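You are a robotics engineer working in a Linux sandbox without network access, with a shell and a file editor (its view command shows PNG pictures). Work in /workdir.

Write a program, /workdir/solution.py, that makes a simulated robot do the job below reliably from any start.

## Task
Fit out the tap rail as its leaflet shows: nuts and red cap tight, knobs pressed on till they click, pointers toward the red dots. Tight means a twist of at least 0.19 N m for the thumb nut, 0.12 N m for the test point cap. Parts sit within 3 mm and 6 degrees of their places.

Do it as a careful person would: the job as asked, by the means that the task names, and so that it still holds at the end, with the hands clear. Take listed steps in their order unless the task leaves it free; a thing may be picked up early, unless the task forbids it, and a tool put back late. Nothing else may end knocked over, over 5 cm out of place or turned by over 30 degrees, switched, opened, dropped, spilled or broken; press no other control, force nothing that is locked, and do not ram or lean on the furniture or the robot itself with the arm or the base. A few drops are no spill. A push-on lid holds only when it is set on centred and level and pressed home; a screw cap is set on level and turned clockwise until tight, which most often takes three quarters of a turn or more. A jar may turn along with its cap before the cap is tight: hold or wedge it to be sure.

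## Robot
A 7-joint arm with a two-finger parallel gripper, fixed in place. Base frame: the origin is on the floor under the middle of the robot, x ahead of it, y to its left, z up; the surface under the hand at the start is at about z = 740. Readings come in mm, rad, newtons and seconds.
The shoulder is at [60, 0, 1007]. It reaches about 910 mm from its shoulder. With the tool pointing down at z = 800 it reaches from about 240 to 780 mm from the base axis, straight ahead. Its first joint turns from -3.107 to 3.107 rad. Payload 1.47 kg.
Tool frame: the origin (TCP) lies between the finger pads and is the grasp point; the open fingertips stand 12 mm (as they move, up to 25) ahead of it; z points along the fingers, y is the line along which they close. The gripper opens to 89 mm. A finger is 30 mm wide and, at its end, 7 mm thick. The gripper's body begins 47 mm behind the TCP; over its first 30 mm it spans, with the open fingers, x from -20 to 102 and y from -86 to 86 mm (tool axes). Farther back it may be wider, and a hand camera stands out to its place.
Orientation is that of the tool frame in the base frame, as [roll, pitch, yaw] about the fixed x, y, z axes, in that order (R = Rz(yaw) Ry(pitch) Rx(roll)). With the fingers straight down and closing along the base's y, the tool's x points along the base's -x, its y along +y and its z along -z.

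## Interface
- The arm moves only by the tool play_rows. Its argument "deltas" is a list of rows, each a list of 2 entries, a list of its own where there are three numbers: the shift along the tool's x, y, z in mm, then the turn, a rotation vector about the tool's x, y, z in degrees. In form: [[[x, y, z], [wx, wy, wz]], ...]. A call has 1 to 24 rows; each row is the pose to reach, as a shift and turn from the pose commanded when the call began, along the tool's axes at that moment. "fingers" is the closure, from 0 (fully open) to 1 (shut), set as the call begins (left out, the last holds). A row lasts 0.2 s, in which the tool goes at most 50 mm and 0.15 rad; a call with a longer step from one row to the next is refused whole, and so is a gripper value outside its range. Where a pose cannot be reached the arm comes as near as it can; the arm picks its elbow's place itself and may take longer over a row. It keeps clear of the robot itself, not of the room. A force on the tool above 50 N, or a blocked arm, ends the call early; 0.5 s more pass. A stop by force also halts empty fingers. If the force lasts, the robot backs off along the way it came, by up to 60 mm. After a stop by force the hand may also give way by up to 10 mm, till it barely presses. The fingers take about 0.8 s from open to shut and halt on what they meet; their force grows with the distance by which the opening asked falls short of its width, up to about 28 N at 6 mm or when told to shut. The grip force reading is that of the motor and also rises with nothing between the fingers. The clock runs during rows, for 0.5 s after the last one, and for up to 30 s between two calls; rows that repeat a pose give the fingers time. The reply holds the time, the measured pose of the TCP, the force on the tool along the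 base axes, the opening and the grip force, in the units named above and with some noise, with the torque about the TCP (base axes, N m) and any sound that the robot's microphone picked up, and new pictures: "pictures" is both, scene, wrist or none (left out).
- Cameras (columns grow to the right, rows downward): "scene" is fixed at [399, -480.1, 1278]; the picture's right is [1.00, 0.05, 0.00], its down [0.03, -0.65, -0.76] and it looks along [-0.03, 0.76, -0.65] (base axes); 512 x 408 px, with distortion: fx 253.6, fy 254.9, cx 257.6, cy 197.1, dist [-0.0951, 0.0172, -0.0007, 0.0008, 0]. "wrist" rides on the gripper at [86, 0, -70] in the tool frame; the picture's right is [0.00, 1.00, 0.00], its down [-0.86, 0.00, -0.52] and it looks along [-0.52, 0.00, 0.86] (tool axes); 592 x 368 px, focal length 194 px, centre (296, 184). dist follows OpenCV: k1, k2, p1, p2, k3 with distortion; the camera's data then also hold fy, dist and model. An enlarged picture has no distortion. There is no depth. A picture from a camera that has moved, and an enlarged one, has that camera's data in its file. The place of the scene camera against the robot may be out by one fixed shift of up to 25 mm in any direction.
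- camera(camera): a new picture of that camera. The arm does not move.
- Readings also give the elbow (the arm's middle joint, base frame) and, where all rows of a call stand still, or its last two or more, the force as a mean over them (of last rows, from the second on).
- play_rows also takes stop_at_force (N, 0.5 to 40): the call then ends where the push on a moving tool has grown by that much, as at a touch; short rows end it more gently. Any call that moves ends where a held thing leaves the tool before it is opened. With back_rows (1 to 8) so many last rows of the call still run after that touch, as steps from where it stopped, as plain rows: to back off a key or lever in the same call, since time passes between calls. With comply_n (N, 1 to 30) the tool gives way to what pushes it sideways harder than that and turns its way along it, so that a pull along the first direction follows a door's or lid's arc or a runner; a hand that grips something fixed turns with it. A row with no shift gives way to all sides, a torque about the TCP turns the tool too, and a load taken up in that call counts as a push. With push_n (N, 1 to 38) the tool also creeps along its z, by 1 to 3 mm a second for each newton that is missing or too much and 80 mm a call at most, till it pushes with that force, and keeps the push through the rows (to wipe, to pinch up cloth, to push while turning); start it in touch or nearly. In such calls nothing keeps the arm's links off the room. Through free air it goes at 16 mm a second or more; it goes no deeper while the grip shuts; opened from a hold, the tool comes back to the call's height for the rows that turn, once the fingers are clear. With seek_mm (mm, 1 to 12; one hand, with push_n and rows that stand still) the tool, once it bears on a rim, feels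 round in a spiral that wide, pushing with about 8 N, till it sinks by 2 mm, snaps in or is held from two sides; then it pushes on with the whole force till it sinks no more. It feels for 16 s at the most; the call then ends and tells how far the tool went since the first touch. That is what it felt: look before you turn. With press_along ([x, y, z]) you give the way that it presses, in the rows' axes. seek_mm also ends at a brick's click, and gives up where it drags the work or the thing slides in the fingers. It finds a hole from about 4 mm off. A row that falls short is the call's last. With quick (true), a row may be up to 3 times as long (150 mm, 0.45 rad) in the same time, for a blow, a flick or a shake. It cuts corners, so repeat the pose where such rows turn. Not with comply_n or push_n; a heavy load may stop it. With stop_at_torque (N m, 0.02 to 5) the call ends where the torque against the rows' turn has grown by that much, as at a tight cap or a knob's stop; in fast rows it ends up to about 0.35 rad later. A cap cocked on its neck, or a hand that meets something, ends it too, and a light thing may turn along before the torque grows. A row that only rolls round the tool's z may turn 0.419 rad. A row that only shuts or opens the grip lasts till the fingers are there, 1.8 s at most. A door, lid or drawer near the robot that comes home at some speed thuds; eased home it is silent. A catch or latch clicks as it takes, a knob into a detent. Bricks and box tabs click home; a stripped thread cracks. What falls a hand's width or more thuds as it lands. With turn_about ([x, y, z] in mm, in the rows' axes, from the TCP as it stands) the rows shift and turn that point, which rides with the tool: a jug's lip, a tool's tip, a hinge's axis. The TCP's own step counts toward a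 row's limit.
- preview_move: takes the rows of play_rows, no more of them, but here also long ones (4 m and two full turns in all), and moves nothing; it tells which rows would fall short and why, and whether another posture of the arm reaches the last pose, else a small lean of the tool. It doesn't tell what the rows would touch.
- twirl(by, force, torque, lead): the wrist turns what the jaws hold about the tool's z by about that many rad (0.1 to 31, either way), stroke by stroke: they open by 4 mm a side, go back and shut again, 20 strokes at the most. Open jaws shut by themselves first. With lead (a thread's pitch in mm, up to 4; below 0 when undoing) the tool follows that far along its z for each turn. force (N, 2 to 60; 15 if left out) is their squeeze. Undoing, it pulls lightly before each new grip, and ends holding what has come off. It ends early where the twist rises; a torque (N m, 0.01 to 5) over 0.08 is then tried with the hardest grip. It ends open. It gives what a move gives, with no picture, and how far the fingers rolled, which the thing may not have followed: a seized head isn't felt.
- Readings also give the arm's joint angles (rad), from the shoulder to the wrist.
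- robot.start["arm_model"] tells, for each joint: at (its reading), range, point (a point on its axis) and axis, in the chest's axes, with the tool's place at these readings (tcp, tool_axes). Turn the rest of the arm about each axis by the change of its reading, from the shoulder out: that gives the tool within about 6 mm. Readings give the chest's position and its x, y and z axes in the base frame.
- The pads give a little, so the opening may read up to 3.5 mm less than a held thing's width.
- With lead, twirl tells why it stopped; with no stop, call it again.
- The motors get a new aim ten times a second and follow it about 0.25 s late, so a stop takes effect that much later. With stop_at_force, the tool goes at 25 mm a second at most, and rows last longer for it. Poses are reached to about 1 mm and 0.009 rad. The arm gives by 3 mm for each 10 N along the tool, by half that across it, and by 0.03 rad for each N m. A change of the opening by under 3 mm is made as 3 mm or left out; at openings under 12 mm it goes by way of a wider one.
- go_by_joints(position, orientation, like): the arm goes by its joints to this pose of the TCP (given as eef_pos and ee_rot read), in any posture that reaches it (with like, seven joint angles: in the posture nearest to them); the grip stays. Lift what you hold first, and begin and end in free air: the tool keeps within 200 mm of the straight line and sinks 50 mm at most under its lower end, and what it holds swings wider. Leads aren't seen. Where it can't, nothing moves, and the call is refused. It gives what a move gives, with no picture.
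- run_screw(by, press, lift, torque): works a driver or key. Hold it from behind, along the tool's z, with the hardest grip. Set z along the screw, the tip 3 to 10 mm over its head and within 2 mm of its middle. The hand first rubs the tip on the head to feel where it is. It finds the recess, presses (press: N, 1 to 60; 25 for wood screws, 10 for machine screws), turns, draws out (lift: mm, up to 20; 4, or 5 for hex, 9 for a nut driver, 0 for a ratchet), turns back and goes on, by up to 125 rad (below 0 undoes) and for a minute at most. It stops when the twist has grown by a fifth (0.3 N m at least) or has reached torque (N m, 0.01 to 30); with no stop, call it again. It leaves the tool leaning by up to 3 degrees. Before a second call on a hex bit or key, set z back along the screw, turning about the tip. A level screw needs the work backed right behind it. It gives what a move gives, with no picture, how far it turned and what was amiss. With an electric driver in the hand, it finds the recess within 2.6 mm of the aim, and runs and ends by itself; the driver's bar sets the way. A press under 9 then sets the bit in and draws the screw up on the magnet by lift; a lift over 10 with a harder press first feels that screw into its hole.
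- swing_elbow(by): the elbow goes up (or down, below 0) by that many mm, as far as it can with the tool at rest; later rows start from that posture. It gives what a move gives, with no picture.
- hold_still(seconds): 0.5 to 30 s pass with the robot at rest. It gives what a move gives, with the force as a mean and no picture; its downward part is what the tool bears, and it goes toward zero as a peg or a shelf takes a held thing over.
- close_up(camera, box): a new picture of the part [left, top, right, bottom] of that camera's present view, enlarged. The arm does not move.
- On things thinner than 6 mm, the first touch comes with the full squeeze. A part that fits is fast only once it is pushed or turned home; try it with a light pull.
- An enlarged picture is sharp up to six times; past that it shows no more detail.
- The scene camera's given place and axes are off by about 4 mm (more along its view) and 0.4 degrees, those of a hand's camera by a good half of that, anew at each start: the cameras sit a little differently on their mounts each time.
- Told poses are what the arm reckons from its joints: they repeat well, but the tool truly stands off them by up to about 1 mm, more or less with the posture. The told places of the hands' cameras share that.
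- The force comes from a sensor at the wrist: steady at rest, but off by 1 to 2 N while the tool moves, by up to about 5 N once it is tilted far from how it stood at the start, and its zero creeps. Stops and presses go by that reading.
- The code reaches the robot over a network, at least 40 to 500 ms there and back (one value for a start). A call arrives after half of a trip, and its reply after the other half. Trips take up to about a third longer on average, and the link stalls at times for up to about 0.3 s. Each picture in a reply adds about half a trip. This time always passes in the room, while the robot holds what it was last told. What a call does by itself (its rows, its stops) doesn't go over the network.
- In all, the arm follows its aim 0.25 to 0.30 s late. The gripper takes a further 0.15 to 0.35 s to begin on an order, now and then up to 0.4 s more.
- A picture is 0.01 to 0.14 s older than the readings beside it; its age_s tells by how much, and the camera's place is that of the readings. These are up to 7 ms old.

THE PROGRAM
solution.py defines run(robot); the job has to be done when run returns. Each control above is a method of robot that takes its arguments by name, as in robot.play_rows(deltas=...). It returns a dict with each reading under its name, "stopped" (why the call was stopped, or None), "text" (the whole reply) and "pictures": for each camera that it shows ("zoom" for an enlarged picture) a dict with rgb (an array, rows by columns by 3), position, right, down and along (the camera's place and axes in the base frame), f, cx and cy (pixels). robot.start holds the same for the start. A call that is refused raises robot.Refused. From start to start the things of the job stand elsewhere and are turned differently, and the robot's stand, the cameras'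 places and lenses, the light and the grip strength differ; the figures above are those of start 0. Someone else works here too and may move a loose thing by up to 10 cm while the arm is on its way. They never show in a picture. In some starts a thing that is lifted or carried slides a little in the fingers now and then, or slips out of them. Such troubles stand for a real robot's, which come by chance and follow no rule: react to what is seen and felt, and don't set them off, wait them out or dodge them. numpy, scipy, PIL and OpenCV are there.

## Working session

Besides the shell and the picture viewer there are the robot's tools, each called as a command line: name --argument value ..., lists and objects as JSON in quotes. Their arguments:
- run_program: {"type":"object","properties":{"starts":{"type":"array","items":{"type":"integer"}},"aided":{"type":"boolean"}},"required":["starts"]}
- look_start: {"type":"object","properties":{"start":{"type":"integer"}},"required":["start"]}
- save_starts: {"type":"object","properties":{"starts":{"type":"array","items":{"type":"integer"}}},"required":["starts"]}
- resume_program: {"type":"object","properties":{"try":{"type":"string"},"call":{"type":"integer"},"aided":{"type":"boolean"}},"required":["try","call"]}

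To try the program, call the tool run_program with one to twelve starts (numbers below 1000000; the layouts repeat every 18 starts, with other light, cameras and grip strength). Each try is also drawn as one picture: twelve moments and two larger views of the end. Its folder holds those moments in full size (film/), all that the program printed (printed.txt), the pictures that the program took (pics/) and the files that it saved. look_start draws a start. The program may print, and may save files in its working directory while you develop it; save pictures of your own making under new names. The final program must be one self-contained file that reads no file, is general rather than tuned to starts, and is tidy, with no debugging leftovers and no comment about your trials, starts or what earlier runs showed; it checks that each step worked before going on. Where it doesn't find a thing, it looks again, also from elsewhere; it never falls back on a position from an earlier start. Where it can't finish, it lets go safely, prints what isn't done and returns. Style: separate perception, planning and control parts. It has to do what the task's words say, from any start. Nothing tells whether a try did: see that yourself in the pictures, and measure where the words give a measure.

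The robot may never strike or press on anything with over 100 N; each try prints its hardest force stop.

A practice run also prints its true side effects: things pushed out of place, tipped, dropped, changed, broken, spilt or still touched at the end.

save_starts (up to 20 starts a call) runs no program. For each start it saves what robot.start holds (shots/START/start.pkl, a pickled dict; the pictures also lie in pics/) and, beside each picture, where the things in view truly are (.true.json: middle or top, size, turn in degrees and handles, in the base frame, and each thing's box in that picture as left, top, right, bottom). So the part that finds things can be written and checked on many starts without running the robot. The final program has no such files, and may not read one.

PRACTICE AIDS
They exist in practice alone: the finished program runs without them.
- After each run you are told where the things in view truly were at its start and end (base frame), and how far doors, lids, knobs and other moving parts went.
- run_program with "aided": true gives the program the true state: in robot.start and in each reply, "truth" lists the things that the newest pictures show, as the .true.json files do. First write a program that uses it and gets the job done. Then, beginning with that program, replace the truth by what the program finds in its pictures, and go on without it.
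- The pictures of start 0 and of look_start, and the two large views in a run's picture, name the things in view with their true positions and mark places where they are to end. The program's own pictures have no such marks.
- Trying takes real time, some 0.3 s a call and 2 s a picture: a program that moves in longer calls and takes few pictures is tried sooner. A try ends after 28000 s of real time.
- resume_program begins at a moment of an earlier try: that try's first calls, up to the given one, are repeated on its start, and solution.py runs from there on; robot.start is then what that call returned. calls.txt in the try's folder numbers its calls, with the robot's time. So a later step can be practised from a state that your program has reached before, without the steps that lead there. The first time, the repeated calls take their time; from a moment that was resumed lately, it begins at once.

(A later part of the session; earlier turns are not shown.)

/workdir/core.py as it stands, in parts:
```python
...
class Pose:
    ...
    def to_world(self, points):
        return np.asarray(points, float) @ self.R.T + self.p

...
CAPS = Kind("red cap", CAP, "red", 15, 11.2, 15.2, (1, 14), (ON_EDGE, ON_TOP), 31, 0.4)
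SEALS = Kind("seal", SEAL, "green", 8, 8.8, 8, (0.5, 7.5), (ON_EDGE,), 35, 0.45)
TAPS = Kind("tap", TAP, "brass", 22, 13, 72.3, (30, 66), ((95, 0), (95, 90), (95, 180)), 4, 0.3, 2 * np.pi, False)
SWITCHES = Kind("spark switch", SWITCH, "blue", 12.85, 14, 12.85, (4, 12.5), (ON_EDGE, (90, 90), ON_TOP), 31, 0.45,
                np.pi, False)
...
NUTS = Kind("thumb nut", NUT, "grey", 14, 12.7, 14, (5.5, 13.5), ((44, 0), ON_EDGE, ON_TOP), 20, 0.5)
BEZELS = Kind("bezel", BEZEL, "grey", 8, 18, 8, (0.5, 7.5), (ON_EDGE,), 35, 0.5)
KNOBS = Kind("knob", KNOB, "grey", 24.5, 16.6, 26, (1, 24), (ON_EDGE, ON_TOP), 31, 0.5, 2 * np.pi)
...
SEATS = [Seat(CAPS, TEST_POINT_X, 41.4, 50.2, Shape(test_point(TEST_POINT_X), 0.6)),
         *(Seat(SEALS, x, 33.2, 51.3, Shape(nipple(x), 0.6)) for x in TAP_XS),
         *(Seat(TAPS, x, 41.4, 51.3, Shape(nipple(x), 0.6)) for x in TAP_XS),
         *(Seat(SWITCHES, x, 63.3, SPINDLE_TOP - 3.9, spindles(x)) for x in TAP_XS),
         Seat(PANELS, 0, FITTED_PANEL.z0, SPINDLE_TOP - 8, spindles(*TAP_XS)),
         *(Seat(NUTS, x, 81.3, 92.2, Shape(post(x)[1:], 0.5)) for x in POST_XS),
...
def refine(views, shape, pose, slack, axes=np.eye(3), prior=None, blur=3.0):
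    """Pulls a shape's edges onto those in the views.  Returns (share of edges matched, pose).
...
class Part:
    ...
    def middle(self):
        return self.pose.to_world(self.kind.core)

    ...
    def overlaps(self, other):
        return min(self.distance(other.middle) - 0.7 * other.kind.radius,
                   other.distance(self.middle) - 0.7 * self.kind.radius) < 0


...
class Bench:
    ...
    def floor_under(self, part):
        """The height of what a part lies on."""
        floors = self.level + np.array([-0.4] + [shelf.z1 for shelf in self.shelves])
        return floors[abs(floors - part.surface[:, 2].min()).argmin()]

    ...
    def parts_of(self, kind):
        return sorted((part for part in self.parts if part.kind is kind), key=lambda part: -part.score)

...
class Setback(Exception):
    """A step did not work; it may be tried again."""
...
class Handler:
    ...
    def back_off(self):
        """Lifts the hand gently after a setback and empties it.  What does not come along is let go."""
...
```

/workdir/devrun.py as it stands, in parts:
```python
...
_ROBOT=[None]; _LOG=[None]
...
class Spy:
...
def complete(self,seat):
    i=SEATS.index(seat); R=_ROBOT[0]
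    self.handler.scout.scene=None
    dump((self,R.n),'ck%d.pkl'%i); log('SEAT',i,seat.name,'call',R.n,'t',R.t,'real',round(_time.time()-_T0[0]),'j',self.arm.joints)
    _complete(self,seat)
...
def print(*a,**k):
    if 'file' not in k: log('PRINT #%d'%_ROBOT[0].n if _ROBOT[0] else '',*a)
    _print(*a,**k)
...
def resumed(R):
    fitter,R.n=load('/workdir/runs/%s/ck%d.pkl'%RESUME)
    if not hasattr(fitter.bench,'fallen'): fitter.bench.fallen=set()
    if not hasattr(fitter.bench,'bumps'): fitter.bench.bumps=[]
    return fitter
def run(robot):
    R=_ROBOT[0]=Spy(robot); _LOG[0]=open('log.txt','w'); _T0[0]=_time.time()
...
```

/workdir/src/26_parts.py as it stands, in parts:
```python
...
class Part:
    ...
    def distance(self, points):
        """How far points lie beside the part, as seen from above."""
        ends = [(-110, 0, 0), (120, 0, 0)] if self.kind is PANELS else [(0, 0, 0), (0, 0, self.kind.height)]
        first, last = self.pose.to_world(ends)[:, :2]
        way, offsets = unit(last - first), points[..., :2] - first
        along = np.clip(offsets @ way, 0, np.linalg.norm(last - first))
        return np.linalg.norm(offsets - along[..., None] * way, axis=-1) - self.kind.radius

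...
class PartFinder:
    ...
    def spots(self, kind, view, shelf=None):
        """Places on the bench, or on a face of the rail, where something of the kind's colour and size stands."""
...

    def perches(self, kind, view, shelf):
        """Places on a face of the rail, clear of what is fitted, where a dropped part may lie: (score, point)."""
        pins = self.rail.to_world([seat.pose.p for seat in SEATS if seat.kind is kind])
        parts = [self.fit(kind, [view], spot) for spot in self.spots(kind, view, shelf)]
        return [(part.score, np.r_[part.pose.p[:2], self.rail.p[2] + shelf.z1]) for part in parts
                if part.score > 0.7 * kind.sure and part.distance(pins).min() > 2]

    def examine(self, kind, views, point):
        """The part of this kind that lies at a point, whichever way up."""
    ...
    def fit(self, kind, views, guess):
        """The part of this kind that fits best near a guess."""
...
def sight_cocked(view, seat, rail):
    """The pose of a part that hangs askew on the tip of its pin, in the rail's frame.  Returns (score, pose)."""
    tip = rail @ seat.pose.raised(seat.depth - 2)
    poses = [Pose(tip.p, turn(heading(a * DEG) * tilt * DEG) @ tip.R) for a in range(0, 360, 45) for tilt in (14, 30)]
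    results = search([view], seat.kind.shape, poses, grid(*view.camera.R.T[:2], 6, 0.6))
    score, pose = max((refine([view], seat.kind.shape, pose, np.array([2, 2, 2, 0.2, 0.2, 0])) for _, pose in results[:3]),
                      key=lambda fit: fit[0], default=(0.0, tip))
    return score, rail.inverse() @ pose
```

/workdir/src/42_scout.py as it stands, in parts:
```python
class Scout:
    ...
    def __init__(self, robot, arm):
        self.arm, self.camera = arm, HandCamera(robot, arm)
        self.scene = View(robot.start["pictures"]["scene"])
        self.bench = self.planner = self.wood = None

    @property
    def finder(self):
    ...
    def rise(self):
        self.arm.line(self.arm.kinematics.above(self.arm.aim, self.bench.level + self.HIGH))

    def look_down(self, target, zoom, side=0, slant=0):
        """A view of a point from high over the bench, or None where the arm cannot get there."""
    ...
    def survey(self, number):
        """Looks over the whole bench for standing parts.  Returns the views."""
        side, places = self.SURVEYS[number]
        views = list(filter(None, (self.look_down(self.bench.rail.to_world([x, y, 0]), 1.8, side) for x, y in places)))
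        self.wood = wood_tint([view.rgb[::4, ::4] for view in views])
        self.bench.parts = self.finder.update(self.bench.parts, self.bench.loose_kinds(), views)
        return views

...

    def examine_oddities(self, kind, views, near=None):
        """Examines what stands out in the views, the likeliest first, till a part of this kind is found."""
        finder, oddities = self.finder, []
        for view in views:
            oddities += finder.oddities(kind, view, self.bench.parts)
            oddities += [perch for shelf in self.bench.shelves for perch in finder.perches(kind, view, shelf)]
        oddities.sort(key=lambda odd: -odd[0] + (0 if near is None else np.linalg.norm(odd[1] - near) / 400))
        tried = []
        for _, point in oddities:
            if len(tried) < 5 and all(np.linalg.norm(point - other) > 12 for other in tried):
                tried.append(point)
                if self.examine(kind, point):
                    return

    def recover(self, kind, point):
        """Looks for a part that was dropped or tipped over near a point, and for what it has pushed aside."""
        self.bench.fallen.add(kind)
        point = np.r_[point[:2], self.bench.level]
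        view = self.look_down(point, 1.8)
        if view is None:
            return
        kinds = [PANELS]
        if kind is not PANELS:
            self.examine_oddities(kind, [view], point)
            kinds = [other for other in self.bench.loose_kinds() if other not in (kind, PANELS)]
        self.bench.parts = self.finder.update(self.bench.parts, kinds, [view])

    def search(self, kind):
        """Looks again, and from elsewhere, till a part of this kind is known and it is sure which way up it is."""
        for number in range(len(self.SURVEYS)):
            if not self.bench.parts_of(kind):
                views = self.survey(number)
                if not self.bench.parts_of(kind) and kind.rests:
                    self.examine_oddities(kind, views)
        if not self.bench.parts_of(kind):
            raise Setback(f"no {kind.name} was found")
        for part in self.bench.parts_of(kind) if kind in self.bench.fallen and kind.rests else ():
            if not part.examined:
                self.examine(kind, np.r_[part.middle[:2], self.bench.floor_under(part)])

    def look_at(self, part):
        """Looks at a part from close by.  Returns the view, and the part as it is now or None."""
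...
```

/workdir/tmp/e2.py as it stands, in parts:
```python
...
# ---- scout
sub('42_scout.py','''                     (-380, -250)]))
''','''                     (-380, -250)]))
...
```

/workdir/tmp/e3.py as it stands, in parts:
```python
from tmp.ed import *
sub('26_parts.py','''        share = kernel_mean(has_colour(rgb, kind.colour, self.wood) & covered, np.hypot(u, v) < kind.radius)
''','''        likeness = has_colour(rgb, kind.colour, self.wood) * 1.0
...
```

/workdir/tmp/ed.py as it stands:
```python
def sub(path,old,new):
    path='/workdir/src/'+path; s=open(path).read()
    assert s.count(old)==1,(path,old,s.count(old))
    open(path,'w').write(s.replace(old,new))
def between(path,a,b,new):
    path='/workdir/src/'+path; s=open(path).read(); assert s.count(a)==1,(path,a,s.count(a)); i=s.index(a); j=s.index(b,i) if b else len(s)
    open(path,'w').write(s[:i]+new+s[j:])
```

View /workdir/tmp/a.png

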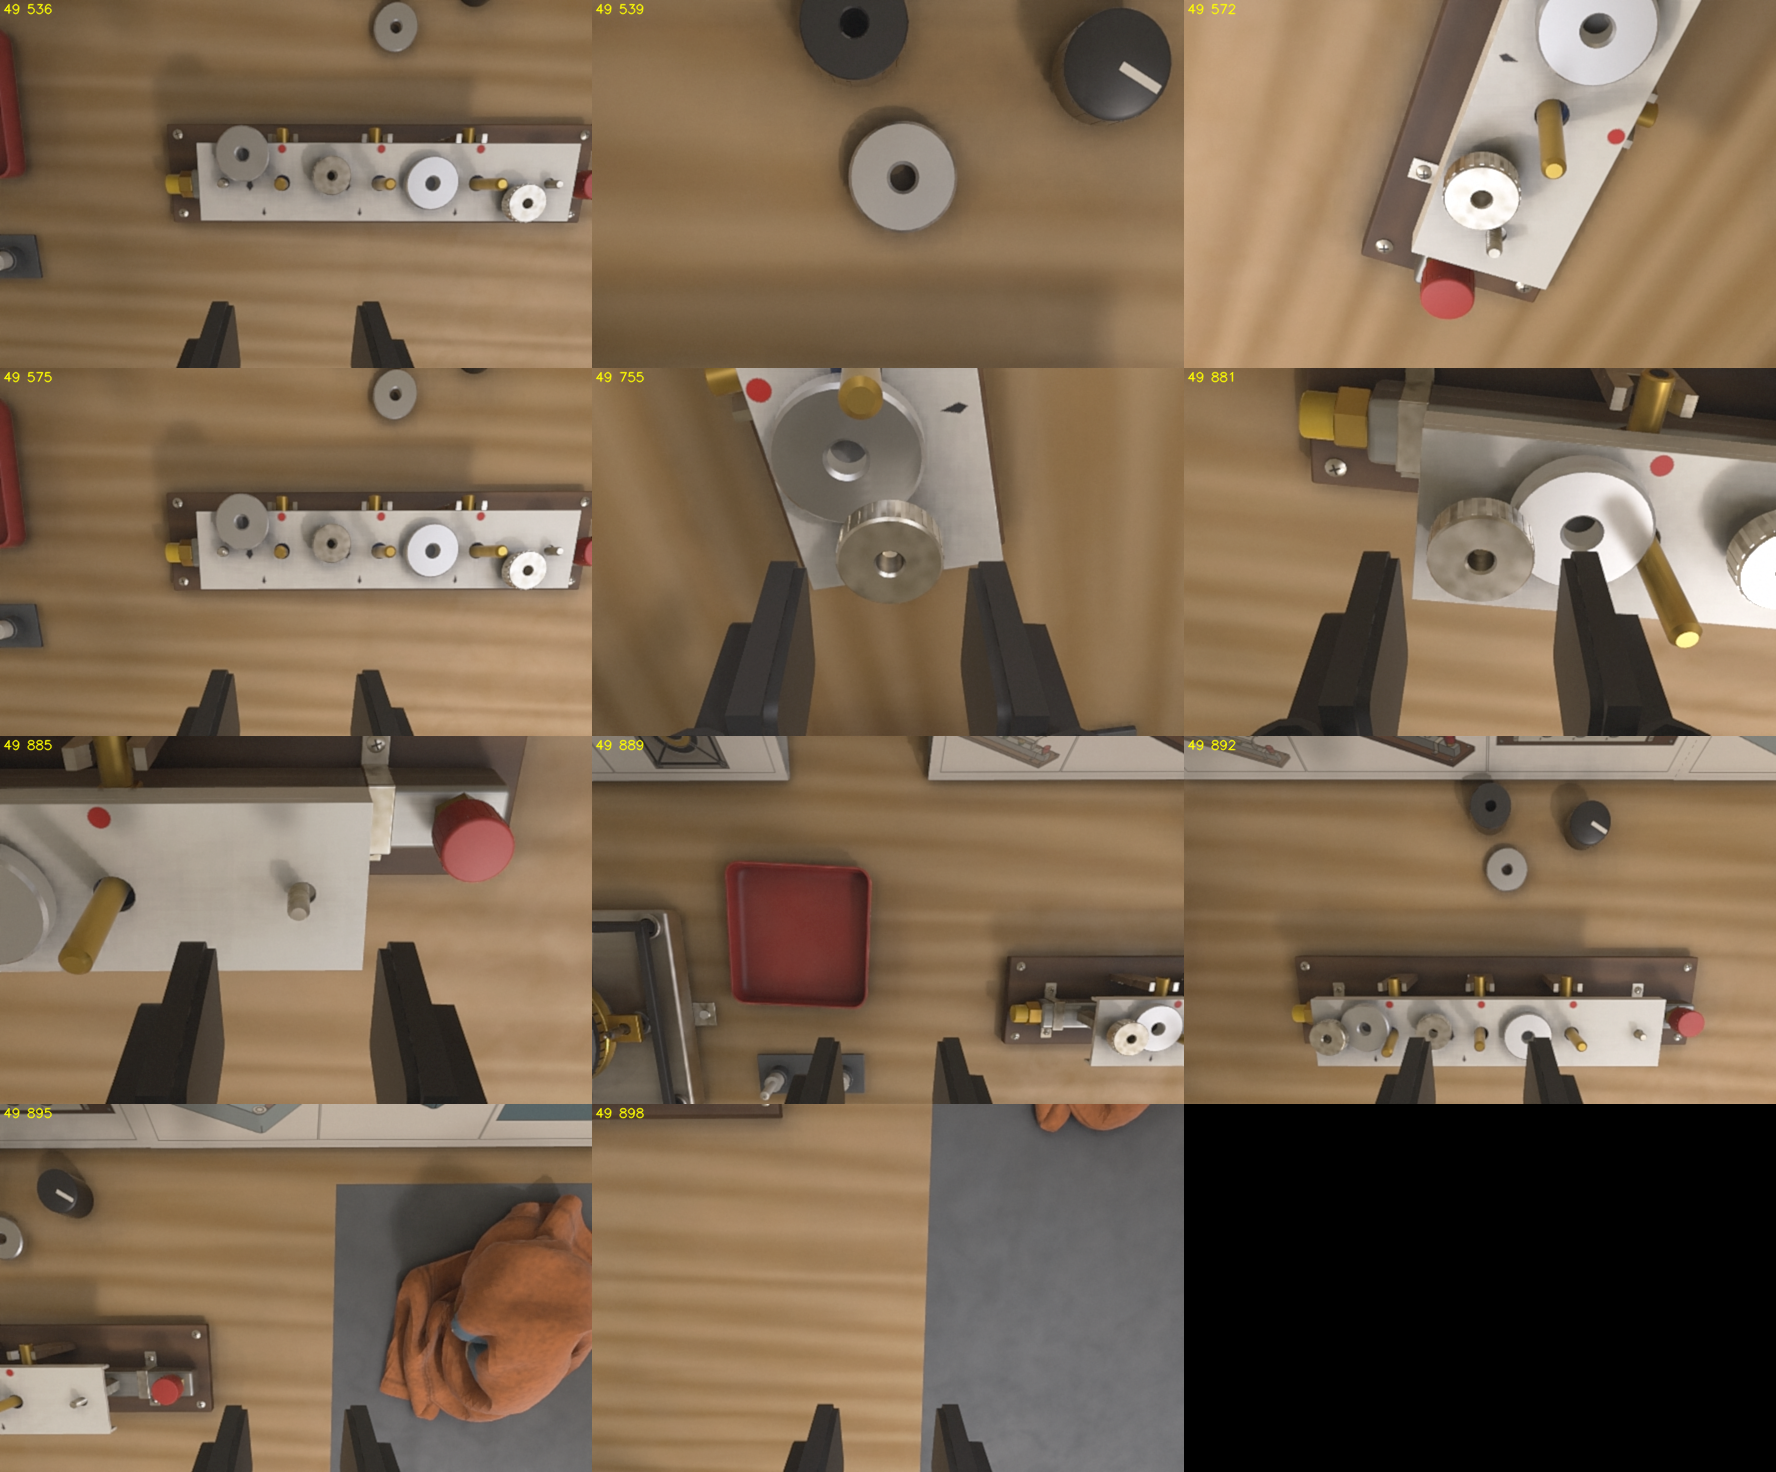

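```bash
cd /workdir; cat > tmp/e.py <<'EOF'
from tmp.ed import *
between('42_scout.py','''    def examine_oddities(self''','''    def recover(self''','''    def examine_oddities(self, kind, views, near=None):
        """Examines what stands out in the views, the likeliest first, till a part of this kind is found."""
        def misses(point):
            return sum(np.linalg.norm(point - other) < 12 for other in self.misses)

        finder, oddities = self.finder, []
        for view in views:
            oddities += finder.oddities(kind, view, self.bench.parts)
            oddities += [perch for shelf in self.bench.shelves for perch in finder.perches(kind, view, shelf)]
        oddities = [(score - (0 if near is None else np.hypot(*(point - near)[:2]) / 400), point)
                    for score, point in oddities]
        for _ in range(min(5, len(oddities))):
            _, point = max(oddities, key=lambda oddity: oddity[0] - misses(oddity[1]))
            if self.examine(kind, point):
                return
            self.misses.append(point)

''')
sub('42_scout.py','''        self.bench = self.planner = self.wood = None
''','''        self.bench = self.planner = self.wood = None
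        self.misses = []  # the spots that were examined in vain since a part was last dropped
''')
sub('42_scout.py','''        self.bench.fallen.add(kind)
        point = np.r_''','''        self.bench.fallen.add(kind)
        self.misses = []
        point = np.r_''')
sub('42_scout.py','''        for number in range(len(self.SURVEYS)):
            if not self.bench.parts_of(kind):
                views = self.survey(number)
                if not self.bench.parts_of(kind) and kind.rests:
                    self.examine_oddities(kind, views)
''','''        for number, (side, _) in enumerate(self.SURVEYS):
            if not self.bench.parts_of(kind):
                views = self.survey(number)
                if not self.bench.parts_of(kind) and kind.rests:
                    close = [self.look_down(self.bench.rail.to_world([x, 0, 50]), 2.4, side) for x in (-80, 100)]
                    self.examine_oddities(kind, views + list(filter(None, close)))
''')
sub('26_parts.py','''        return [(part.score, np.r_[''','''        return [(1.5 * part.score, np.r_[''')
sub('26_parts.py','''    score, pose = max((refine([view], seat.kind.shape, pose, np.array([2, 2, 2, 0.2, 0.2, 0])) for _, pose in results[:3]),
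                      key=lambda fit: fit[0], default=(0.0, tip))
''','''    fits = [refine([view], seat.kind.shape, pose, np.array([2, 2, 2, 0.2, 0.2, 0])) for _, pose in results[:3]]
    score, pose = max(fits, key=lambda fit: fit[0], default=(0.0, tip))
''')
EOF
./py tmp/e.py; cat tmp/ed.py; sed -n 92,150p src/42_scout.py
python3 - <<'EOF'
s=open('/workdir/devrun.py').read()
s=s.replace("    return fitter\n","    fitter.handler.scout.misses=[]\n    return fitter\n")
open('/workdir/devrun.py','w').write(s)
EOF
cat > exp.py <<'EOF'
RESUME=('047_start49',11)
def run(robot):
    R=_ROBOT[0]=Spy(robot); _LOG[0]=open('log.txt','w'); _T0[0]=_time.time()
    F=resumed(R); H=F.handler; S=H.scout; B=F.bench; A=F.arm
    B.fallen|={NUTS,BEZELS,KNOBS}; F.ATTEMPTS=3
    try:
        S.recover(NUTS,B.rail.to_world([100,0,0])); S.recover(NUTS,B.rail.to_world([-40,0,0]))
        S.recover(BEZELS,B.rail.to_world([-100,0,0]))
        for i in (13,14,11,12,15,16,17): F.complete(SEATS[i])
    except Setback as e: print('Stopped',e)
    H.back_off(); S.rise()
EOF
./mkexp
```

```text
def sub(path,old,new):
    path='/workdir/src/'+path; s=open(path).read()
    assert s.count(old)==1,(path,old,s.count(old))
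    open(path,'w').write(s.replace(old,new))
def between(path,a,b,new):
    path='/workdir/src/'+path; s=open(path).read(); assert s.count(a)==1,(path,a,s.count(a)); i=s.index(a); j=s.index(b,i) if b else len(s)
    open(path,'w').write(s[:i]+new+s[j:])
        self.bench.parts = self.finder.update(self.bench.parts, self.bench.loose_kinds(), views)
        return views

    def examine(self, kind, point):
        """Looks at a spot from all sides.  Returns whether a part of this kind lies on it, whichever way up."""
        views = list(filter(None, (self.look_down(point + kind.core, 5, *way) for way in self.ALL_ROUND)))
        part = self.finder.examine(kind, views, point) if views else Part(kind, Pose())
        if part.score > kind.sure:
            self.bench.parts = [part] + [other for other in self.bench.parts if not (
                other.kind is kind and other.overlaps(part) or np.linalg.norm(other.middle - part.middle) < 10)]
        return part.score > kind.sure

    def examine_oddities(self, kind, views, near=None):
        """Examines what stands out in the views, the likeliest first, till a part of this kind is found."""
        def misses(point):
            return sum(np.linalg.norm(point - other) < 12 for other in self.misses)

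        finder, oddities = self.finder, []
        for view in views:
            oddities += finder.oddities(kind, view, self.bench.parts)
            oddities += [perch for shelf in self.bench.shelves for perch in finder.perches(kind, view, shelf)]
        oddities = [(score - (0 if near is None else np.hypot(*(point - near)[:2]) / 400), point)
                    for score, point in oddities]
        for _ in range(min(5, len(oddities))):
            _, point = max(oddities, key=lambda oddity: oddity[0] - misses(oddity[1]))
            if self.examine(kind, point):
                return
            self.misses.append(point)

    def recover(self, kind, point):
        """Looks for a part that was dropped or tipped over near a point, and for what it has pushed aside."""
        self.bench.fallen.add(kind)
        self.misses = []
        point = np.r_[point[:2], self.bench.level]
        view = self.look_down(point, 1.8)
        if view is None:
            return
        kinds = [PANELS]
        if kind is not PANELS:
            self.examine_oddities(kind, [view], point)
            kinds = [other for other in self.bench.loose_kinds() if other not in (kind, PANELS)]
        self.bench.parts = self.finder.update(self.bench.parts, kinds, [view])

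    def search(self, kind):
        """Looks again, and from elsewhere, till a part of this kind is known and it is sure which way up it is."""
        for number, (side, _) in enumerate(self.SURVEYS):
            if not self.bench.parts_of(kind):
                views = self.survey(number)
                if not self.bench.parts_of(kind) and kind.rests:
                    close = [self.look_down(self.bench.rail.to_world([x, 0, 50]), 2.4, side) for x in (-80, 100)]
                    self.examine_oddities(kind, views + list(filter(None, close)))
        if not self.bench.parts_of(kind):
            raise Setback(f"no {kind.name} was found")
        for part in self.bench.parts_of(kind) if kind in self.bench.fallen and kind.rests else ():
            if not part.examined:
                self.examine(kind, np.r_[part.middle[:2], self.bench.floor_under(part)])

    def look_at(self, part):
        """Looks at a part from close by.  Returns the view, and the part as it is now or None."""
```

```bash
cd /workdir; cat > tmp/e.py <<'EOF'
from tmp.ed import *
between('26_parts.py','''    def perches(self''','''    def examine(self''','''    def perches(self, kind, view, shelf, parts):
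        """Places on a face of the rail where one more part of this kind may lie: (score, point)."""
        taken = [self.rail.to_world(seat.pose.p) for seat in SEATS if seat.kind is kind] + [p.middle for p in parts]
        fits = [self.fit(kind, [view], spot) for spot in self.spots(kind, view, shelf)]
        return [(1.5 * fit.score, np.r_[fit.pose.p[:2], self.rail.p[2] + shelf.z1]) for fit in fits
                if fit.score > 0.7 * kind.sure and fit.distance(np.array(taken)).min() > 2]

''')
sub('42_scout.py','''            oddities += [perch for shelf in self.bench.shelves for perch in finder.perches(kind, view, shelf)]
''','''            for shelf in self.bench.shelves:
                oddities += finder.perches(kind, view, shelf, self.bench.parts)
''')
EOF
./py tmp/e.py; ./mkexp
```

```text
(no output)
```

resume_program --try "047_start49" --call 533

```text
start 49: the program ran to its end; ended at 2461 s after 532 calls; force stops 0; side effects: rail knob on the floor; picture: runs/050_start49/film.png
truly, at the start (base frame, mm): tap seal middle [653.0, 293.0, 744.0], turned 1.0 degrees; gas tap middle [506.0, 353.0, 776.0], turned -53.0 degrees; spark switch middle [752.0, -36.0, 746.0], turned -146.0 degrees; bezel middle [369.0, 304.0, 744.0], turned -17.0 degrees; tap seal middle [637.0, 331.0, 744.0], turned 44.0 degrees; gas tap middle [416.0, 392.0, 776.0], turned -152.0 degrees; spark switch middle [734.0, -200.0, 746.0], turned -77.0 degrees; bezel middle [469.0, 11.0, 744.0], turned 29.0 degrees; tap seal middle [420.0, 276.0, 744.0], turned -130.0 degrees; gas tap middle [354.0, 221.0, 776.0], turned 77.0 degrees; spark switch middle [679.0, -116.0, 746.0], turned 21.0 degrees; bezel middle [491.0, -188.0, 744.0], turned -113.0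 degrees; control panel middle [729.0, 156.0, 745.0], turned -96.0 degrees; control knob middle [468.0, -76.0, 753.0], turned -37.0 degrees; control knob middle [601.0, -175.0, 753.0], turned 16.0 degrees; control knob middle [687.0, -52.0, 753.0], turned -113.0 degrees
truly, at the end (base frame, mm): gas tap middle [607.0, 115.0, 818.0], turned -91.0 degrees; bezel middle [593.0, 186.0, 826.0], turned -17.0 degrees; gas tap middle [607.0, 45.0, 818.0], turned -89.0 degrees; bezel middle [593.0, 115.0, 826.0], turned 68.0 degrees; gas tap middle [607.0, 186.0, 818.0], turned -90.0 degrees; bezel middle [595.0, 78.0, 826.0], turned -178.0 degrees; control panel middle [594.0, 111.0, 816.0], turned -90.0 degrees; control knob middle [757.0, 24.0, 753.0], turned 149.0 degrees; control knob middle [769.0, 107.0, 753.0], turned -7.0 degrees; thumb nut middle [593.0, -7.0, 829.0], turned 39.0 degrees; thumb nut middle [593.0, 227.0, 829.0], turned -157.0 degrees; test point cap middle [593.0, -63.0, 790.0], turned 0.0 degrees; tap rail leaflet middle [892.0, 160.0, 873.0], turned -90.0 degrees; tin leaflet middle [892.0, -260.0, 873.0], turned -90.0 degrees; scrap tray middle [663.0, 485.0, 752.0], turned -93.0 degrees
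bezel at x = 0 on the rail: it does not go on to its pin
bezel at x = 0 on the rail: it does not go on to its pin
bezel at x = 70 on the rail: the bezel is not between the fingers
bezel at x = 70 on the rail: the bezel is not between the fingers
bezel at x = 70 on the rail: the bezel is not between the fingers
Stopped the bezel at x = 70 on the rail could not be fitted
```

```bash
cd /workdir; cut -c1-210 runs/050_start49/log.txt | head -130
```

```text
   examine #548 thumb nut [580.6   14.79] -> 0.71 [580.69  14.81 828.59] axis [-0.  0.  1.]
   examine #563 thumb nut [470.61  83.5 ] -> 0.03 [458.1   69.03 753.67] axis [-0.97  0.23  0.04]
   examine #575 thumb nut [464.86 229.01] -> 0.04 [479.18 215.91 752.45] axis [-1.    0.07 -0.06]
   examine #587 thumb nut [425.9  256.08] -> 0.04 [416.14 249.09 753.83] axis [-0.99 -0.09 -0.05]
   examine #599 thumb nut [427.07  56.57] -> 0.05 [435.69  63.58 753.49] axis [-1.   0.1 -0. ]
   examine #611 thumb nut [553.22 146.36] -> 0.25 [565.65 133.65 749.45] axis [-0.99 -0.   -0.11]
   examine #626 bezel [613.92 212.32] -> 0.68 [613.83 211.99 825.44] axis [0. 0. 1.]
SEAT 13 bezel at x = -70 on the rail call 626 t 1264.8 real 309 j [ 0.62  0.56  0.04  1.   -0.31  1.66 -1.28]
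   sight_seated 0.13 [ 0.05  0.06 35.91] -0.0
   examine #643 bezel [722.78  91.84] -> 0.69 [722.96  90.88 743.59] axis [-0. -0.  1.]
   next_move bezel direct tilt 0 -> 0 grip 37+12 lean 0 -> 0 clear 2.61 60.0
   look_at bezel [613.9  212.32] -> 0.76 [-0.87 -0.45 -0.39] -0.0
   grasp gap 36.0 27.3 [-0.29  0.   28.16] foot z 79.71
   sight_held 0.81 [0.6  0.28 0.04] -0.0 | free 0.81 [0.39 0.3  0.24] [-0.14 -0.26  0.  ]
   sight_pin [-0.92 -0.13 -1.54]
   feel met at [ 0.22 -0.16 15.43] [ 0.01 -0.2  -0.07] [-0.05 -0.07 -0.03]
   press 8 over floor -1.67 left [0.01 0.2  0.73]
   insert [0.11 0.31 0.33]
   sight_seated 0.76 [0.31 0.19 0.38] 0.0
SEAT 14 bezel at x = 0 on the rail call 674 t 1364.0 real 420 j [ 0.31  0.4   0.03  1.79 -0.01  0.95 -0.01]
   sight_seated 0.11 [-0.05  0.    4.33] -0.0
   next_move bezel direct tilt 0 -> 0 grip 37+12 lean 0 -> 0 clear 48.46 16.51
   look_at bezel [722.96  90.88] -> 0.7 [ 0.24 -0.4   0.39] 0.0
   grasp gap 36.5 27.8 [-0.38  0.   27.69] foot z -1.62
   sight_held 0.76 [-0.06  0.21  0.15] -0.0 | free 0.77 [-0.57  0.21  0.72] [-0.15 -0.3  -0.  ]
   sight_pin [-0.22  0.04 -0.86]
   feel met at [ 0.25 -0.48 17.91] [ 0.03 -0.47  0.36] [-0.02 -0.08 -0.04]
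   press 8 over floor 11.81 left [ 0.13 -0.17  0.46]
    SEEK []
   feel met at [-0.05  0.22 16.11] [-0.67 -0.37  1.56] [-0.09 -0.08 -0.03]
PRINT #703 bezel at x = 0 on the rail: it does not go on to its pin
   holds_something True 36.0
   feel met at [0.4  0.82 3.32] [-0.02  0.05  0.57] [-0.03 -0.08 -0.04]
   put_down #711
   sight_seated 0.13 [-0.16  0.04 -6.3 ] -0.0
   examine #727 bezel [723.18  90.83] -> 0.7 [723.13  90.62 743.36] axis [-0. -0.  1.]
   examine #739 bezel [765.76 104.89] -> 0.36 [769.66 106.7  743.37] axis [-0. -0.  1.]
   next_move bezel direct tilt 0 -> 0 grip 37+12 lean 0 -> 0 clear 17.15 21.97
   look_at bezel [723.13  90.62] -> 0.7 [-0.06  0.1   0.64] -0.0
   grasp gap 36.5 27.9 [-0.42  0.   26.99] foot z -0.92
   sight_held 0.75 [-0.17  0.25  0.16] 0.0 | free 0.77 [-0.67  0.25  0.72] [-0.08 -0.24  0.  ]
   sight_pin [-0.58 -0.1  -0.71]
   feel met at [ 0.17  0.01 17.95] [-0.09 -0.46  0.79] [-0.02 -0.07 -0.04]
   press 8 over floor 11.95 left [-0.19  0.04  0.79]
    SEEK []
   feel met at [ 0.97  1.51 15.65] [-0.49  0.24  1.39] [-0.03 -0.04 -0.02]
PRINT #766 bezel at x = 0 on the rail: it does not go on to its pin
   holds_something True 36.0
   feel met at [0.72 0.28 2.72] [-0.11  0.08  0.33] [-0.07 -0.12 -0.04]
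   put_down #775
   sight_seated 0.08 [ 0.08  0.02 -4.73] -0.0
   examine #791 bezel [723.36  90.5 ] -> 0.7 [723.21  90.05 743.53] axis [-0. -0.  1.]
   examine #803 bezel [765.99 104.71] -> 0.31 [769.84 106.96 743.31] axis [-0. -0.  1.]
   next_move bezel direct tilt 0 -> 0 grip 37+12 lean 0 -> 0 clear 16.78 7.77
   look_at bezel [723.21  90.05] -> 0.72 [ 0.01 -0.09  0.33] 0.0
   grasp gap 36.7 27.5 [-0.47  0.   27.05] foot z -0.98
   sight_held 0.76 [-0.21  0.25  0.13] 0.0 | free 0.77 [-0.57  0.26  0.53] [-0.11 -0.16  0.  ]
   sight_pin [-0.1  -0.13 -0.77]
   feel met at [ 0.27  0.03 18.27] [-0.53 -0.36  0.52] [-0.02 -0.06 -0.03]
   press 8 over floor 11.97 left [-0.23  0.04  0.52]
    STOP #829 play_rows stopped in row 6: it sank and bears again, or is held from two sides; the commanded pose is now the measured one
    SEEK ['stopped in row 6: it sank and bears again, or is held from two sides; the commanded pose is now the measured one']
   feel met at [1.17 3.53 9.77] [-0.33 -0.56  0.62] [-0.04 -0.08 -0.04]
   insert [-3.35  1.2   5.77]
   sight_seated 0.76 [ 0.29 -0.01 -0.16] 0.0
SEAT 11 thumb nut at x = -112 on the rail call 835 t 1705.4 real 1007 j [ 0.19  0.35  0.03  1.84 -0.01  0.95  0.04]
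   sight_seated 0.08 [ 0.   -0.01 -3.81] -0.0
   next_move thumb nut direct tilt 0 -> 0 grip 26+14 lean 0 -> 0 clear 3.91 60.0
   look_at thumb nut [580.82  15.07] -> 0.59 [2.33 1.85 0.27] -0.0
   grasp gap 25.9 28.1 [ 0.27  0.   29.76] foot z 80.74
   sight_held 0.68 [-0.11  0.2   0.04] -0.0 | free 0.71 [-0.75  0.03  0.55] [ 0.78 -0.79 -0.  ]
   sight_pin [-0.22  0.1  -0.37]
   feel met at [ 0.08 -0.12 10.16] [0.44 0.51 1.11] [-0.04 -0.07 -0.02]
   insert [-0.17 -0.23  5.66]
   twirl 17.45  856.0
   twirl 15.71  854.7
   twirl 1.89 the twist at the wrist rose to 855.1
   twist 0.29
   sight_seated 0.59 [ 0.1  -0.09 -0.14] 0.0
SEAT 12 thumb nut at x = 122 on the rail call 879 t 1927.5 real 1261 j [ 0.57  0.46 -0.2   1.69  0.1   1.01  1.34]
   sight_seated 0.08 [ 0.01 -0.    2.55] 0.0
   survey 0 knob 0.71 758,23; thumb n 0.72 724,158; bezel 0.44 774,106;
   examine #913 thumb nut [724.34 157.92] -> 0.7 [725.58 156.94 746.25] axis [0. 0. 1.]
   next_move thumb nut direct tilt 0 -> 0 grip 26+14 lean 0 -> 0 clear 18.16 16.84
   look_at thumb nut [725.58 156.94] -> 0.78 [-0.3  -0.31  0.54] -0.0
   grasp gap 25.2 28.2 [-0.24  0.   29.86] foot z -1.16
   sight_held 0.8 [-0.05  0.31  0.07] -0.0 | free 0.83 [-0.86  0.35  0.76] [-0.08 -0.8   0.  ]
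   sight_pin [0.42 0.25 0.33]
   feel met at [-0.07 -0.3   9.62] [-0.51 -0.42  0.6 ] [ 0.   -0.14 -0.04]
   insert [ 0.57 -0.58  5.12]
   twirl 17.63  854.7
   twirl 15.71  853.6
   twirl 1.89 the twist at the wrist rose to 853.3
   twist 0.32
   sight_seated 0.59 [ 0.17 -0.54 -0.68] 0.0
SEAT 15 bezel at x = 70 on the rail call 955 t 2230.8 real 1616 j [ 0.42  0.34 -0.48  1.92  0.19  0.92  1.11]
   sight_seated 0.09 [-0.03  0.02  4.3 ] -0.0
   examine #971 bezel [765.21  98.1 ] -> 0.38 [769.24 107.68 744.36] axis [-0. -0.  1.]
   next_move bezel RELOCATE to [483.48 100.16 740.82] tilt 0 -> 0 grip 37+12 lean 0 -> 0 clear 29.87 8.06
   look_at bezel [765.21  98.1 ] -> 0.55 [12.16  3.03 -0.  ] 0.0
   examine #987 bezel [777.37 101.13] -> 0.33 [769.42 107.24 742.94] axis [-0.  0.  1.]
   next_move bezel RELOCATE to [483.48 100.16 740.82] tilt 0 -> 0 grip 37+12 lean 14 -> 14 clear 25.35 -2.66
   look_at bezel [777.37 101.13] -> 0.62 [-15.15   4.86   1.03] 0.0
   examine #1005 bezel [762.22 105.99] -> 0.38 [769.33 106.28 743.48] axis [0. 0. 1.]
   next_move bezel direct tilt 0 -> 0 grip 37+12 lean 0 -> 0 clear 32.86 4.57
   look_at bezel [762.22 105.99] -> 0.57 [ 0.59 -5.55  1.3 ] -0.0
PRINT #1013 bezel at x = 70 on the rail: the bezel is not between the fingers
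   sight_seated 0.09 [-0.04  0.02  4.17] 0.0
   examine #1030 bezel [762.81 100.44] -> 0.35 [769.88 107.51 743.39] axis [-0. -0.  1.]
   next_move bezel direct tilt 0 -> 0 grip 37+12 lean 0 -> 0 clear 27.67 3.88
   look_at bezel [762.81 100.44] -> 0.56 [-0.24  0.81  1.12] -0.0
PRINT #1038 bezel at x = 70 on the rail: the bezel is not between the fingers
   sight_seated 0.09 [-0.03  0.01  4.31] 0.0
   examine #1055 bezel [762.58 101.25] -> 0.35 [769.72 107.11 743.32] axis [-0. -0.  1.]
   next_move bezel direct tilt 0 -> 0 grip 37+12 lean 0 -> 0 clear 28.38 4.12
   look_at bezel [762.58 101.25] -> 0.58 [ 0.07 -0.09  1.26] -0.0
PRINT #1063 bezel at x = 70 on the rail: the bezel is not between the fingers
PRINT #1063 Stopped the bezel at x = 70 on the rail could not be fitted
```

```bash
cd /workdir; cat > tmp/e.py <<'EOF'
from tmp.ed import *
between('42_scout.py','''    def search(self, kind)''','''    def look_at(self''','''    def knows(self, kind):
        """Whether a part of this kind is known.  Where one may have fallen over, each is seen from all sides first."""
        bench = self.bench
        for part in bench.parts_of(kind) if kind in bench.fallen and kind.rests else ():
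            if not (part.examined or self.examine(kind, np.r_[part.middle[:2], bench.floor_under(part)], 0.8)):
                bench.parts = [other for other in bench.parts if other is not part]
        return bool(bench.parts_of(kind))

    def search(self, kind):
        """Looks again, and from elsewhere, till a part of this kind is known."""
        for number, (side, _) in enumerate(self.SURVEYS):
            if self.knows(kind):
                return
            views = self.survey(number)
            if not self.knows(kind) and kind.rests:
                close = [self.look_down(self.bench.rail.to_world([x, 0, 50]), 2.4, side) for x in (-80, 100)]
                self.examine_oddities(kind, views + list(filter(None, close)))
        if not self.knows(kind):
            raise Setback(f"no {kind.name} was found")

''')
sub('42_scout.py','''    def examine(self, kind, point):''','''    def examine(self, kind, point, strictness=1.0):''')
sub('42_scout.py','''        if part.score > kind.sure:
            self.bench.parts = [part] + [other for other in self.bench.parts if not (
                other.kind is kind and other.overlaps(part) or np.linalg.norm(other.middle - part.middle) < 10)]
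        return part.score > kind.sure
''','''        if part.score < strictness * kind.sure:
            return False
        self.bench.parts = [part] + [other for other in self.bench.parts if not (
            other.kind is kind and other.overlaps(part) or np.linalg.norm(other.middle - part.middle) < 10)]
        return True
''')
EOF
./py tmp/e.py; cat > exp.py <<'EOF'
RESUME=('046_start49',0)
def run(robot):
    R=_ROBOT[0]=Spy(robot); _LOG[0]=open('log.txt','w'); _T0[0]=_time.time()
    F=resumed(R); H=F.handler; S=H.scout; B=F.bench; A=F.arm
    B.fallen|={CAPS,SEALS,SWITCHES,TAPS}; F.ATTEMPTS=3
    try:
        S.recover(CAPS,B.rail.to_world([130,25,0]))
        for i in range(4): F.complete(SEATS[i])
    except Setback as e: print('Stopped',e)
    H.back_off(); S.rise()
EOF
./mkexp
```

```text
(no output)
```

resume_program --try "046_start49" --call 171

```text
start 49: the program ran to its end; ended at 1079 s after 402 calls; force stops 0; side effects: none; picture: runs/051_start49/film.png
truly, at the start (base frame, mm): tap seal middle [653.0, 293.0, 744.0], turned 1.0 degrees; gas tap middle [506.0, 353.0, 776.0], turned -53.0 degrees; spark switch middle [752.0, -36.0, 746.0], turned -146.0 degrees; bezel middle [369.0, 304.0, 744.0], turned -17.0 degrees; tap seal middle [637.0, 331.0, 744.0], turned 44.0 degrees; gas tap middle [416.0, 392.0, 776.0], turned -152.0 degrees; spark switch middle [734.0, -200.0, 746.0], turned -77.0 degrees; bezel middle [469.0, 11.0, 744.0], turned 29.0 degrees; tap seal middle [420.0, 276.0, 744.0], turned -130.0 degrees; gas tap middle [354.0, 221.0, 776.0], turned 77.0 degrees; spark switch middle [679.0, -116.0, 746.0], turned 21.0 degrees; bezel middle [491.0, -188.0, 744.0], turned -113.0 degrees; control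 panel middle [729.0, 156.0, 745.0], turned -96.0 degrees; control knob middle [468.0, -76.0, 753.0], turned -37.0 degrees; control knob middle [601.0, -175.0, 753.0], turned 16.0 degrees; control knob middle [687.0, -52.0, 753.0], turned -113.0 degrees
truly, at the end (base frame, mm): tap seal middle [593.0, 186.0, 778.0], turned 163.0 degrees; gas tap middle [506.0, 353.0, 776.0], turned -53.0 degrees; spark switch middle [433.0, 19.0, 746.0], turned 10.0 degrees; bezel middle [369.0, 304.0, 744.0], turned -17.0 degrees; tap seal middle [593.0, 115.0, 778.0], turned 162.0 degrees; gas tap middle [416.0, 392.0, 776.0], turned -152.0 degrees; spark switch middle [682.0, 274.0, 755.0], turned -21.0 degrees; bezel middle [469.0, 11.0, 744.0], turned 29.0 degrees; tap seal middle [594.0, 45.0, 778.0], turned -152.0 degrees; gas tap middle [467.0, 120.0, 752.0], turned -48.0 degrees; spark switch middle [679.0, -116.0, 746.0], turned 21.0 degrees; bezel middle [491.0, -188.0, 744.0], turned -113.0 degrees; control panel middle [729.0, 156.0, 745.0], turned -96.0 degrees; control knob middle [468.0, -76.0, 753.0], turned -37.0 degrees; control knob middle [601.0, -175.0, 753.0], turned 16.0 degrees; control knob middle [687.0, -52.0, 753.0], turned -113.0 degrees
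```

```bash
cd /workdir; cut -c1-190 runs/051_start49/log.txt | head -90
```

```text
   examine #186 red cap [621.8  -41.47] -> 0.86 [621.4  -41.52 759.79] axis [ 0.  0. -1.]
SEAT 0 red cap at x = 178 on the rail call 186 t 316.0 real 23 j [ 0.14  0.15  0.07  1.81 -0.34  1.16 -1.58]
   sight_seated 0.15 [-0.04  0.01 -4.27] -0.0
   next_move red cap RELOCATE to [423.25 -34.74 756.02] tilt 180 -> 180 grip 23+14 lean 0 -> 0 clear 3.02 60.0
   look_at red cap [621.4  -41.52] -> 0.88 [-0.33  0.11 -0.  ] 0.0
   grasp gap 22.8 28.4 [-12.39   0.    11.57] foot z 26.49
   feel met at [ 0.45 -0.45  2.2 ] [ 0.3  -0.38  0.4 ] [-0.02 -0.02 -0.01]
   examine #223 red cap [423.26 -34.33] -> 0.87 [423.55 -35.23 747.73] axis [ 0.  0. -1.]
   put_down #223
   next_move red cap RELOCATE to [418.5  109.55 752.41] tilt 180 -> 88 grip 23+14 lean 60 -> -32 clear 8.25 60.0
   look_at red cap [423.55 -35.23] -> 0.84 [-0.46 -0.09 -0.  ] 0.0
   grasp gap 22.8 27.9 [-4.68  0.   19.38] foot z 13.03
   feel met at [ 0.   -0.26  1.4 ] [ 0.08 -0.15  0.28] [-0.09 -0.02 -0.05]
   examine #257 red cap [418.6  115.87] -> 0.77 [418.73 116.09 750.51] axis [0.65 0.75 0.1 ]
   put_down #257
   next_move red cap RELOCATE to [363.62 131.55 742.54] tilt 84 -> 9 grip 23+14 lean -15 -> 60 clear 2.3 60.0
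   look_at red cap [413.81 110.35] -> 0.79 [ 0.2  -0.23 -0.  ] -0.0
   grasp gap 21.1 28.2 [10.07  0.   22.95] foot z 9.41
   feel met at [ 0.23 -0.56  1.21] [-0.29 -0.12  0.61] [-0.16 -0.04  0.09]
   examine #292 red cap [364.14 149.14] -> 0.8 [364.31 148.94 750.42] axis [-0.05  1.    0.  ]
   put_down #292
   next_move red cap RELOCATE to [377.97 102.23 743.72] tilt 90 -> 15 grip 23+14 lean -15 -> 60 clear 27.77 60.0
   look_at red cap [364.7  141.35] -> 0.78 [-0.4  -0.34 -0.  ] -0.0
   grasp gap 22.1 28.0 [-13.65   0.    24.32] foot z 9.43
   feel met at [0.27 0.51 1.94] [-0.08 -0.16  0.34] [-0.2  -0.08  0.02]
   examine #327 red cap [377.87 104.65] -> 0.8 [377.97 103.9  748.16] axis [ 0. -0.  1.]
   put_down #327
   next_move red cap direct tilt 0 -> 0 grip 23+14 lean 0 -> 0 clear 21.61 60.0
   look_at red cap [377.77 103.81] -> 0.75 [0.44 0.18 0.55] -0.0
   grasp gap 22.8 28.3 [-0.38  0.   28.91] foot z -0.15
   sight_held 0.7 [-0.01  0.23  0.1 ] 0.0 | free 0.76 [-0.86  0.12  1.15] [0.66 0.26 0.  ]
   sight_pin [ 0.19 -0.49 -0.21]
   feel met at [-0.06  0.21  2.69] [-0.05 -0.11  0.34] [-0.07 -0.05 -0.02]
   insert [-0.52  0.02  5.09]
   twirl 16.13 the twist at the wrist rose to 813.1
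   twist 0.21
   sight_seated 0.7 [-0.07 -0.04  0.77] 0.0
SEAT 1 seal at x = -70 on the rail call 366 t 734.1 real 350 j [ 0.2   0.41 -0.35  1.92  0.19  0.85  1.08]
   sight_seated 0.2 [-0.08 -0.03 -5.33] 0.0
   examine #383 seal [776.96  19.78] -> 0.76 [776.97  20.37 743.33] axis [-0. -0.  1.]
   examine #395 seal [487.03 214.26] -> 0.76 [486.96 214.82 743.63] axis [-0. -0.  1.]
   examine #407 seal [522.53 217.53] -> 0.77 [522.81 217.89 743.79] axis [-0. -0.  1.]
   next_move seal direct tilt 0 -> 0 grip 18+14 lean 0 -> 0 clear 8.78 60.0
   look_at seal [522.81 217.89] -> 0.75 [ 0.04 -0.32  0.42] -0.0
   grasp gap 16.1 1.6 [-0.24  0.   27.18] foot z -0.69
   sight_held 0.57 [-0.47  0.26  0.13] 0.0 | free 0.69 [-3.75  0.29  3.39] [-0.25 -2.13 -0.  ]
   sight_pin [-0.27 -0.34 -0.63]
   feel met at [-0.11  0.16  4.1 ] [ 0.79  0.14 -1.03] [-0.03 -0.07 -0.02]
   insert [-0.14 -0.09 16.2 ]
   feel met at [ 0.76  0.06 19.76] [-0.01 -0.11  0.61] [-0.08 -0.01 -0.03]
   press 26 over floor 2.36 left [1.29 0.39 2.41]
   sight_seated 0.69 [ 0.11  0.2  -1.05] 0.0
SEAT 2 seal at x = 0 on the rail call 449 t 875.5 real 457 j [ 0.23  0.47  0.11  1.81 -0.06  0.86 -0.5 ]
   sight_seated 0.19 [-0.09 -0.03 -5.34] 0.0
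   next_move seal direct tilt 0 -> 0 grip 18+14 lean 0 -> 0 clear 5.51 60.0
   look_at seal [487.32 214.73] -> 0.76 [-0.5  -0.27  0.1 ] -0.0
   grasp gap 16.8 1.1 [-0.41  0.   27.65] foot z -1.15
   sight_held 0.64 [-0.03  0.27  0.09] -0.0 | free 0.69 [-1.76  0.26  1.76] [-0.12 -1.74 -0.01]
   sight_pin [-0.35 -0.61 -1.02]
   feel met at [ 0.01 -0.08  2.37] [ 0.34 -0.36 -0.74] [-0.1  -0.06 -0.02]
   insert [ 0.02 -0.2  14.47]
   feel met at [ 0.05  0.03 19.86] [-0.08 -0.05 -0.17] [-0.09 -0.06 -0.03]
   press 26 over floor 2.86 left [0.12 0.75 0.53]
   sight_seated 0.7 [ 0.22  0.31 -0.39] 0.0
SEAT 3 seal at x = 70 on the rail call 493 t 945.0 real 510 j [ 0.12  0.42  0.1   1.9  -0.05  0.83 -0.62]
   sight_seated 0.21 [-0.08 -0.02 -5.86] 0.0
   next_move seal RELOCATE to [498.58 160.14 740.82] tilt 0 -> 0 grip 18+14 lean 0 -> 0 clear 8.82 8.8
   look_at seal [776.97  20.37] -> 0.77 [-0.55 -0.22  1.04] 0.0
   grasp gap 16.3 1.4 [-9.5   0.   27.31] foot z -0.82
   feel met at [-0.03 -0.52  1.89] [0.03 0.32 0.2 ] [-0.13 -0.05 -0.03]
   put_down #514
   examine #528 seal [498.06 159.53] -> 0.78 [497.33 160.   743.6 ] axis [-0. -0.  1.]
   next_move seal direct tilt 0 -> 0 grip 18+14 lean 0 -> 0 clear 18.36 60.0
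   look_at seal [497.33 160.  ] -> 0.8 [0.03 0.02 0.9 ] -0.0
   grasp gap 14.9 3.3 [-0.58  0.   27.75] foot z -1.25
   sight_held 0.44 [ 0.04 -0.47  0.05] 0.0 | free 0.52 [-3.22 -0.16  3.46] [-0.68 -1.36 -0.  ]
   sight_pin [-0.11 -0.61 -0.71]
   feel met at [0.06 0.5  4.29] [-0.64 -0.03 -0.13] [-0.08 -0.09 -0.02]
   insert [-0.46 -0.06 16.39]
   feel met at [ 0.03  0.04 19.64] [-0.06 -0.1  -0.04] [-0.07 -0.07 -0.03]
   press 26 over floor 2.84 left [-0.06 -0.1   0.36]
   sight_seated 0.72 [ 0.11  0.15 -0.52] 0.0
```

```bash
cd /workdir; echo "" > exp.py; ./mkexp; rm -rf tmp/src_v5; cp -r src tmp/src_v5; awk 'length>120{print FILENAME": "FNR}' src/*
```

```text
src/30_arm_model.py: 146
```

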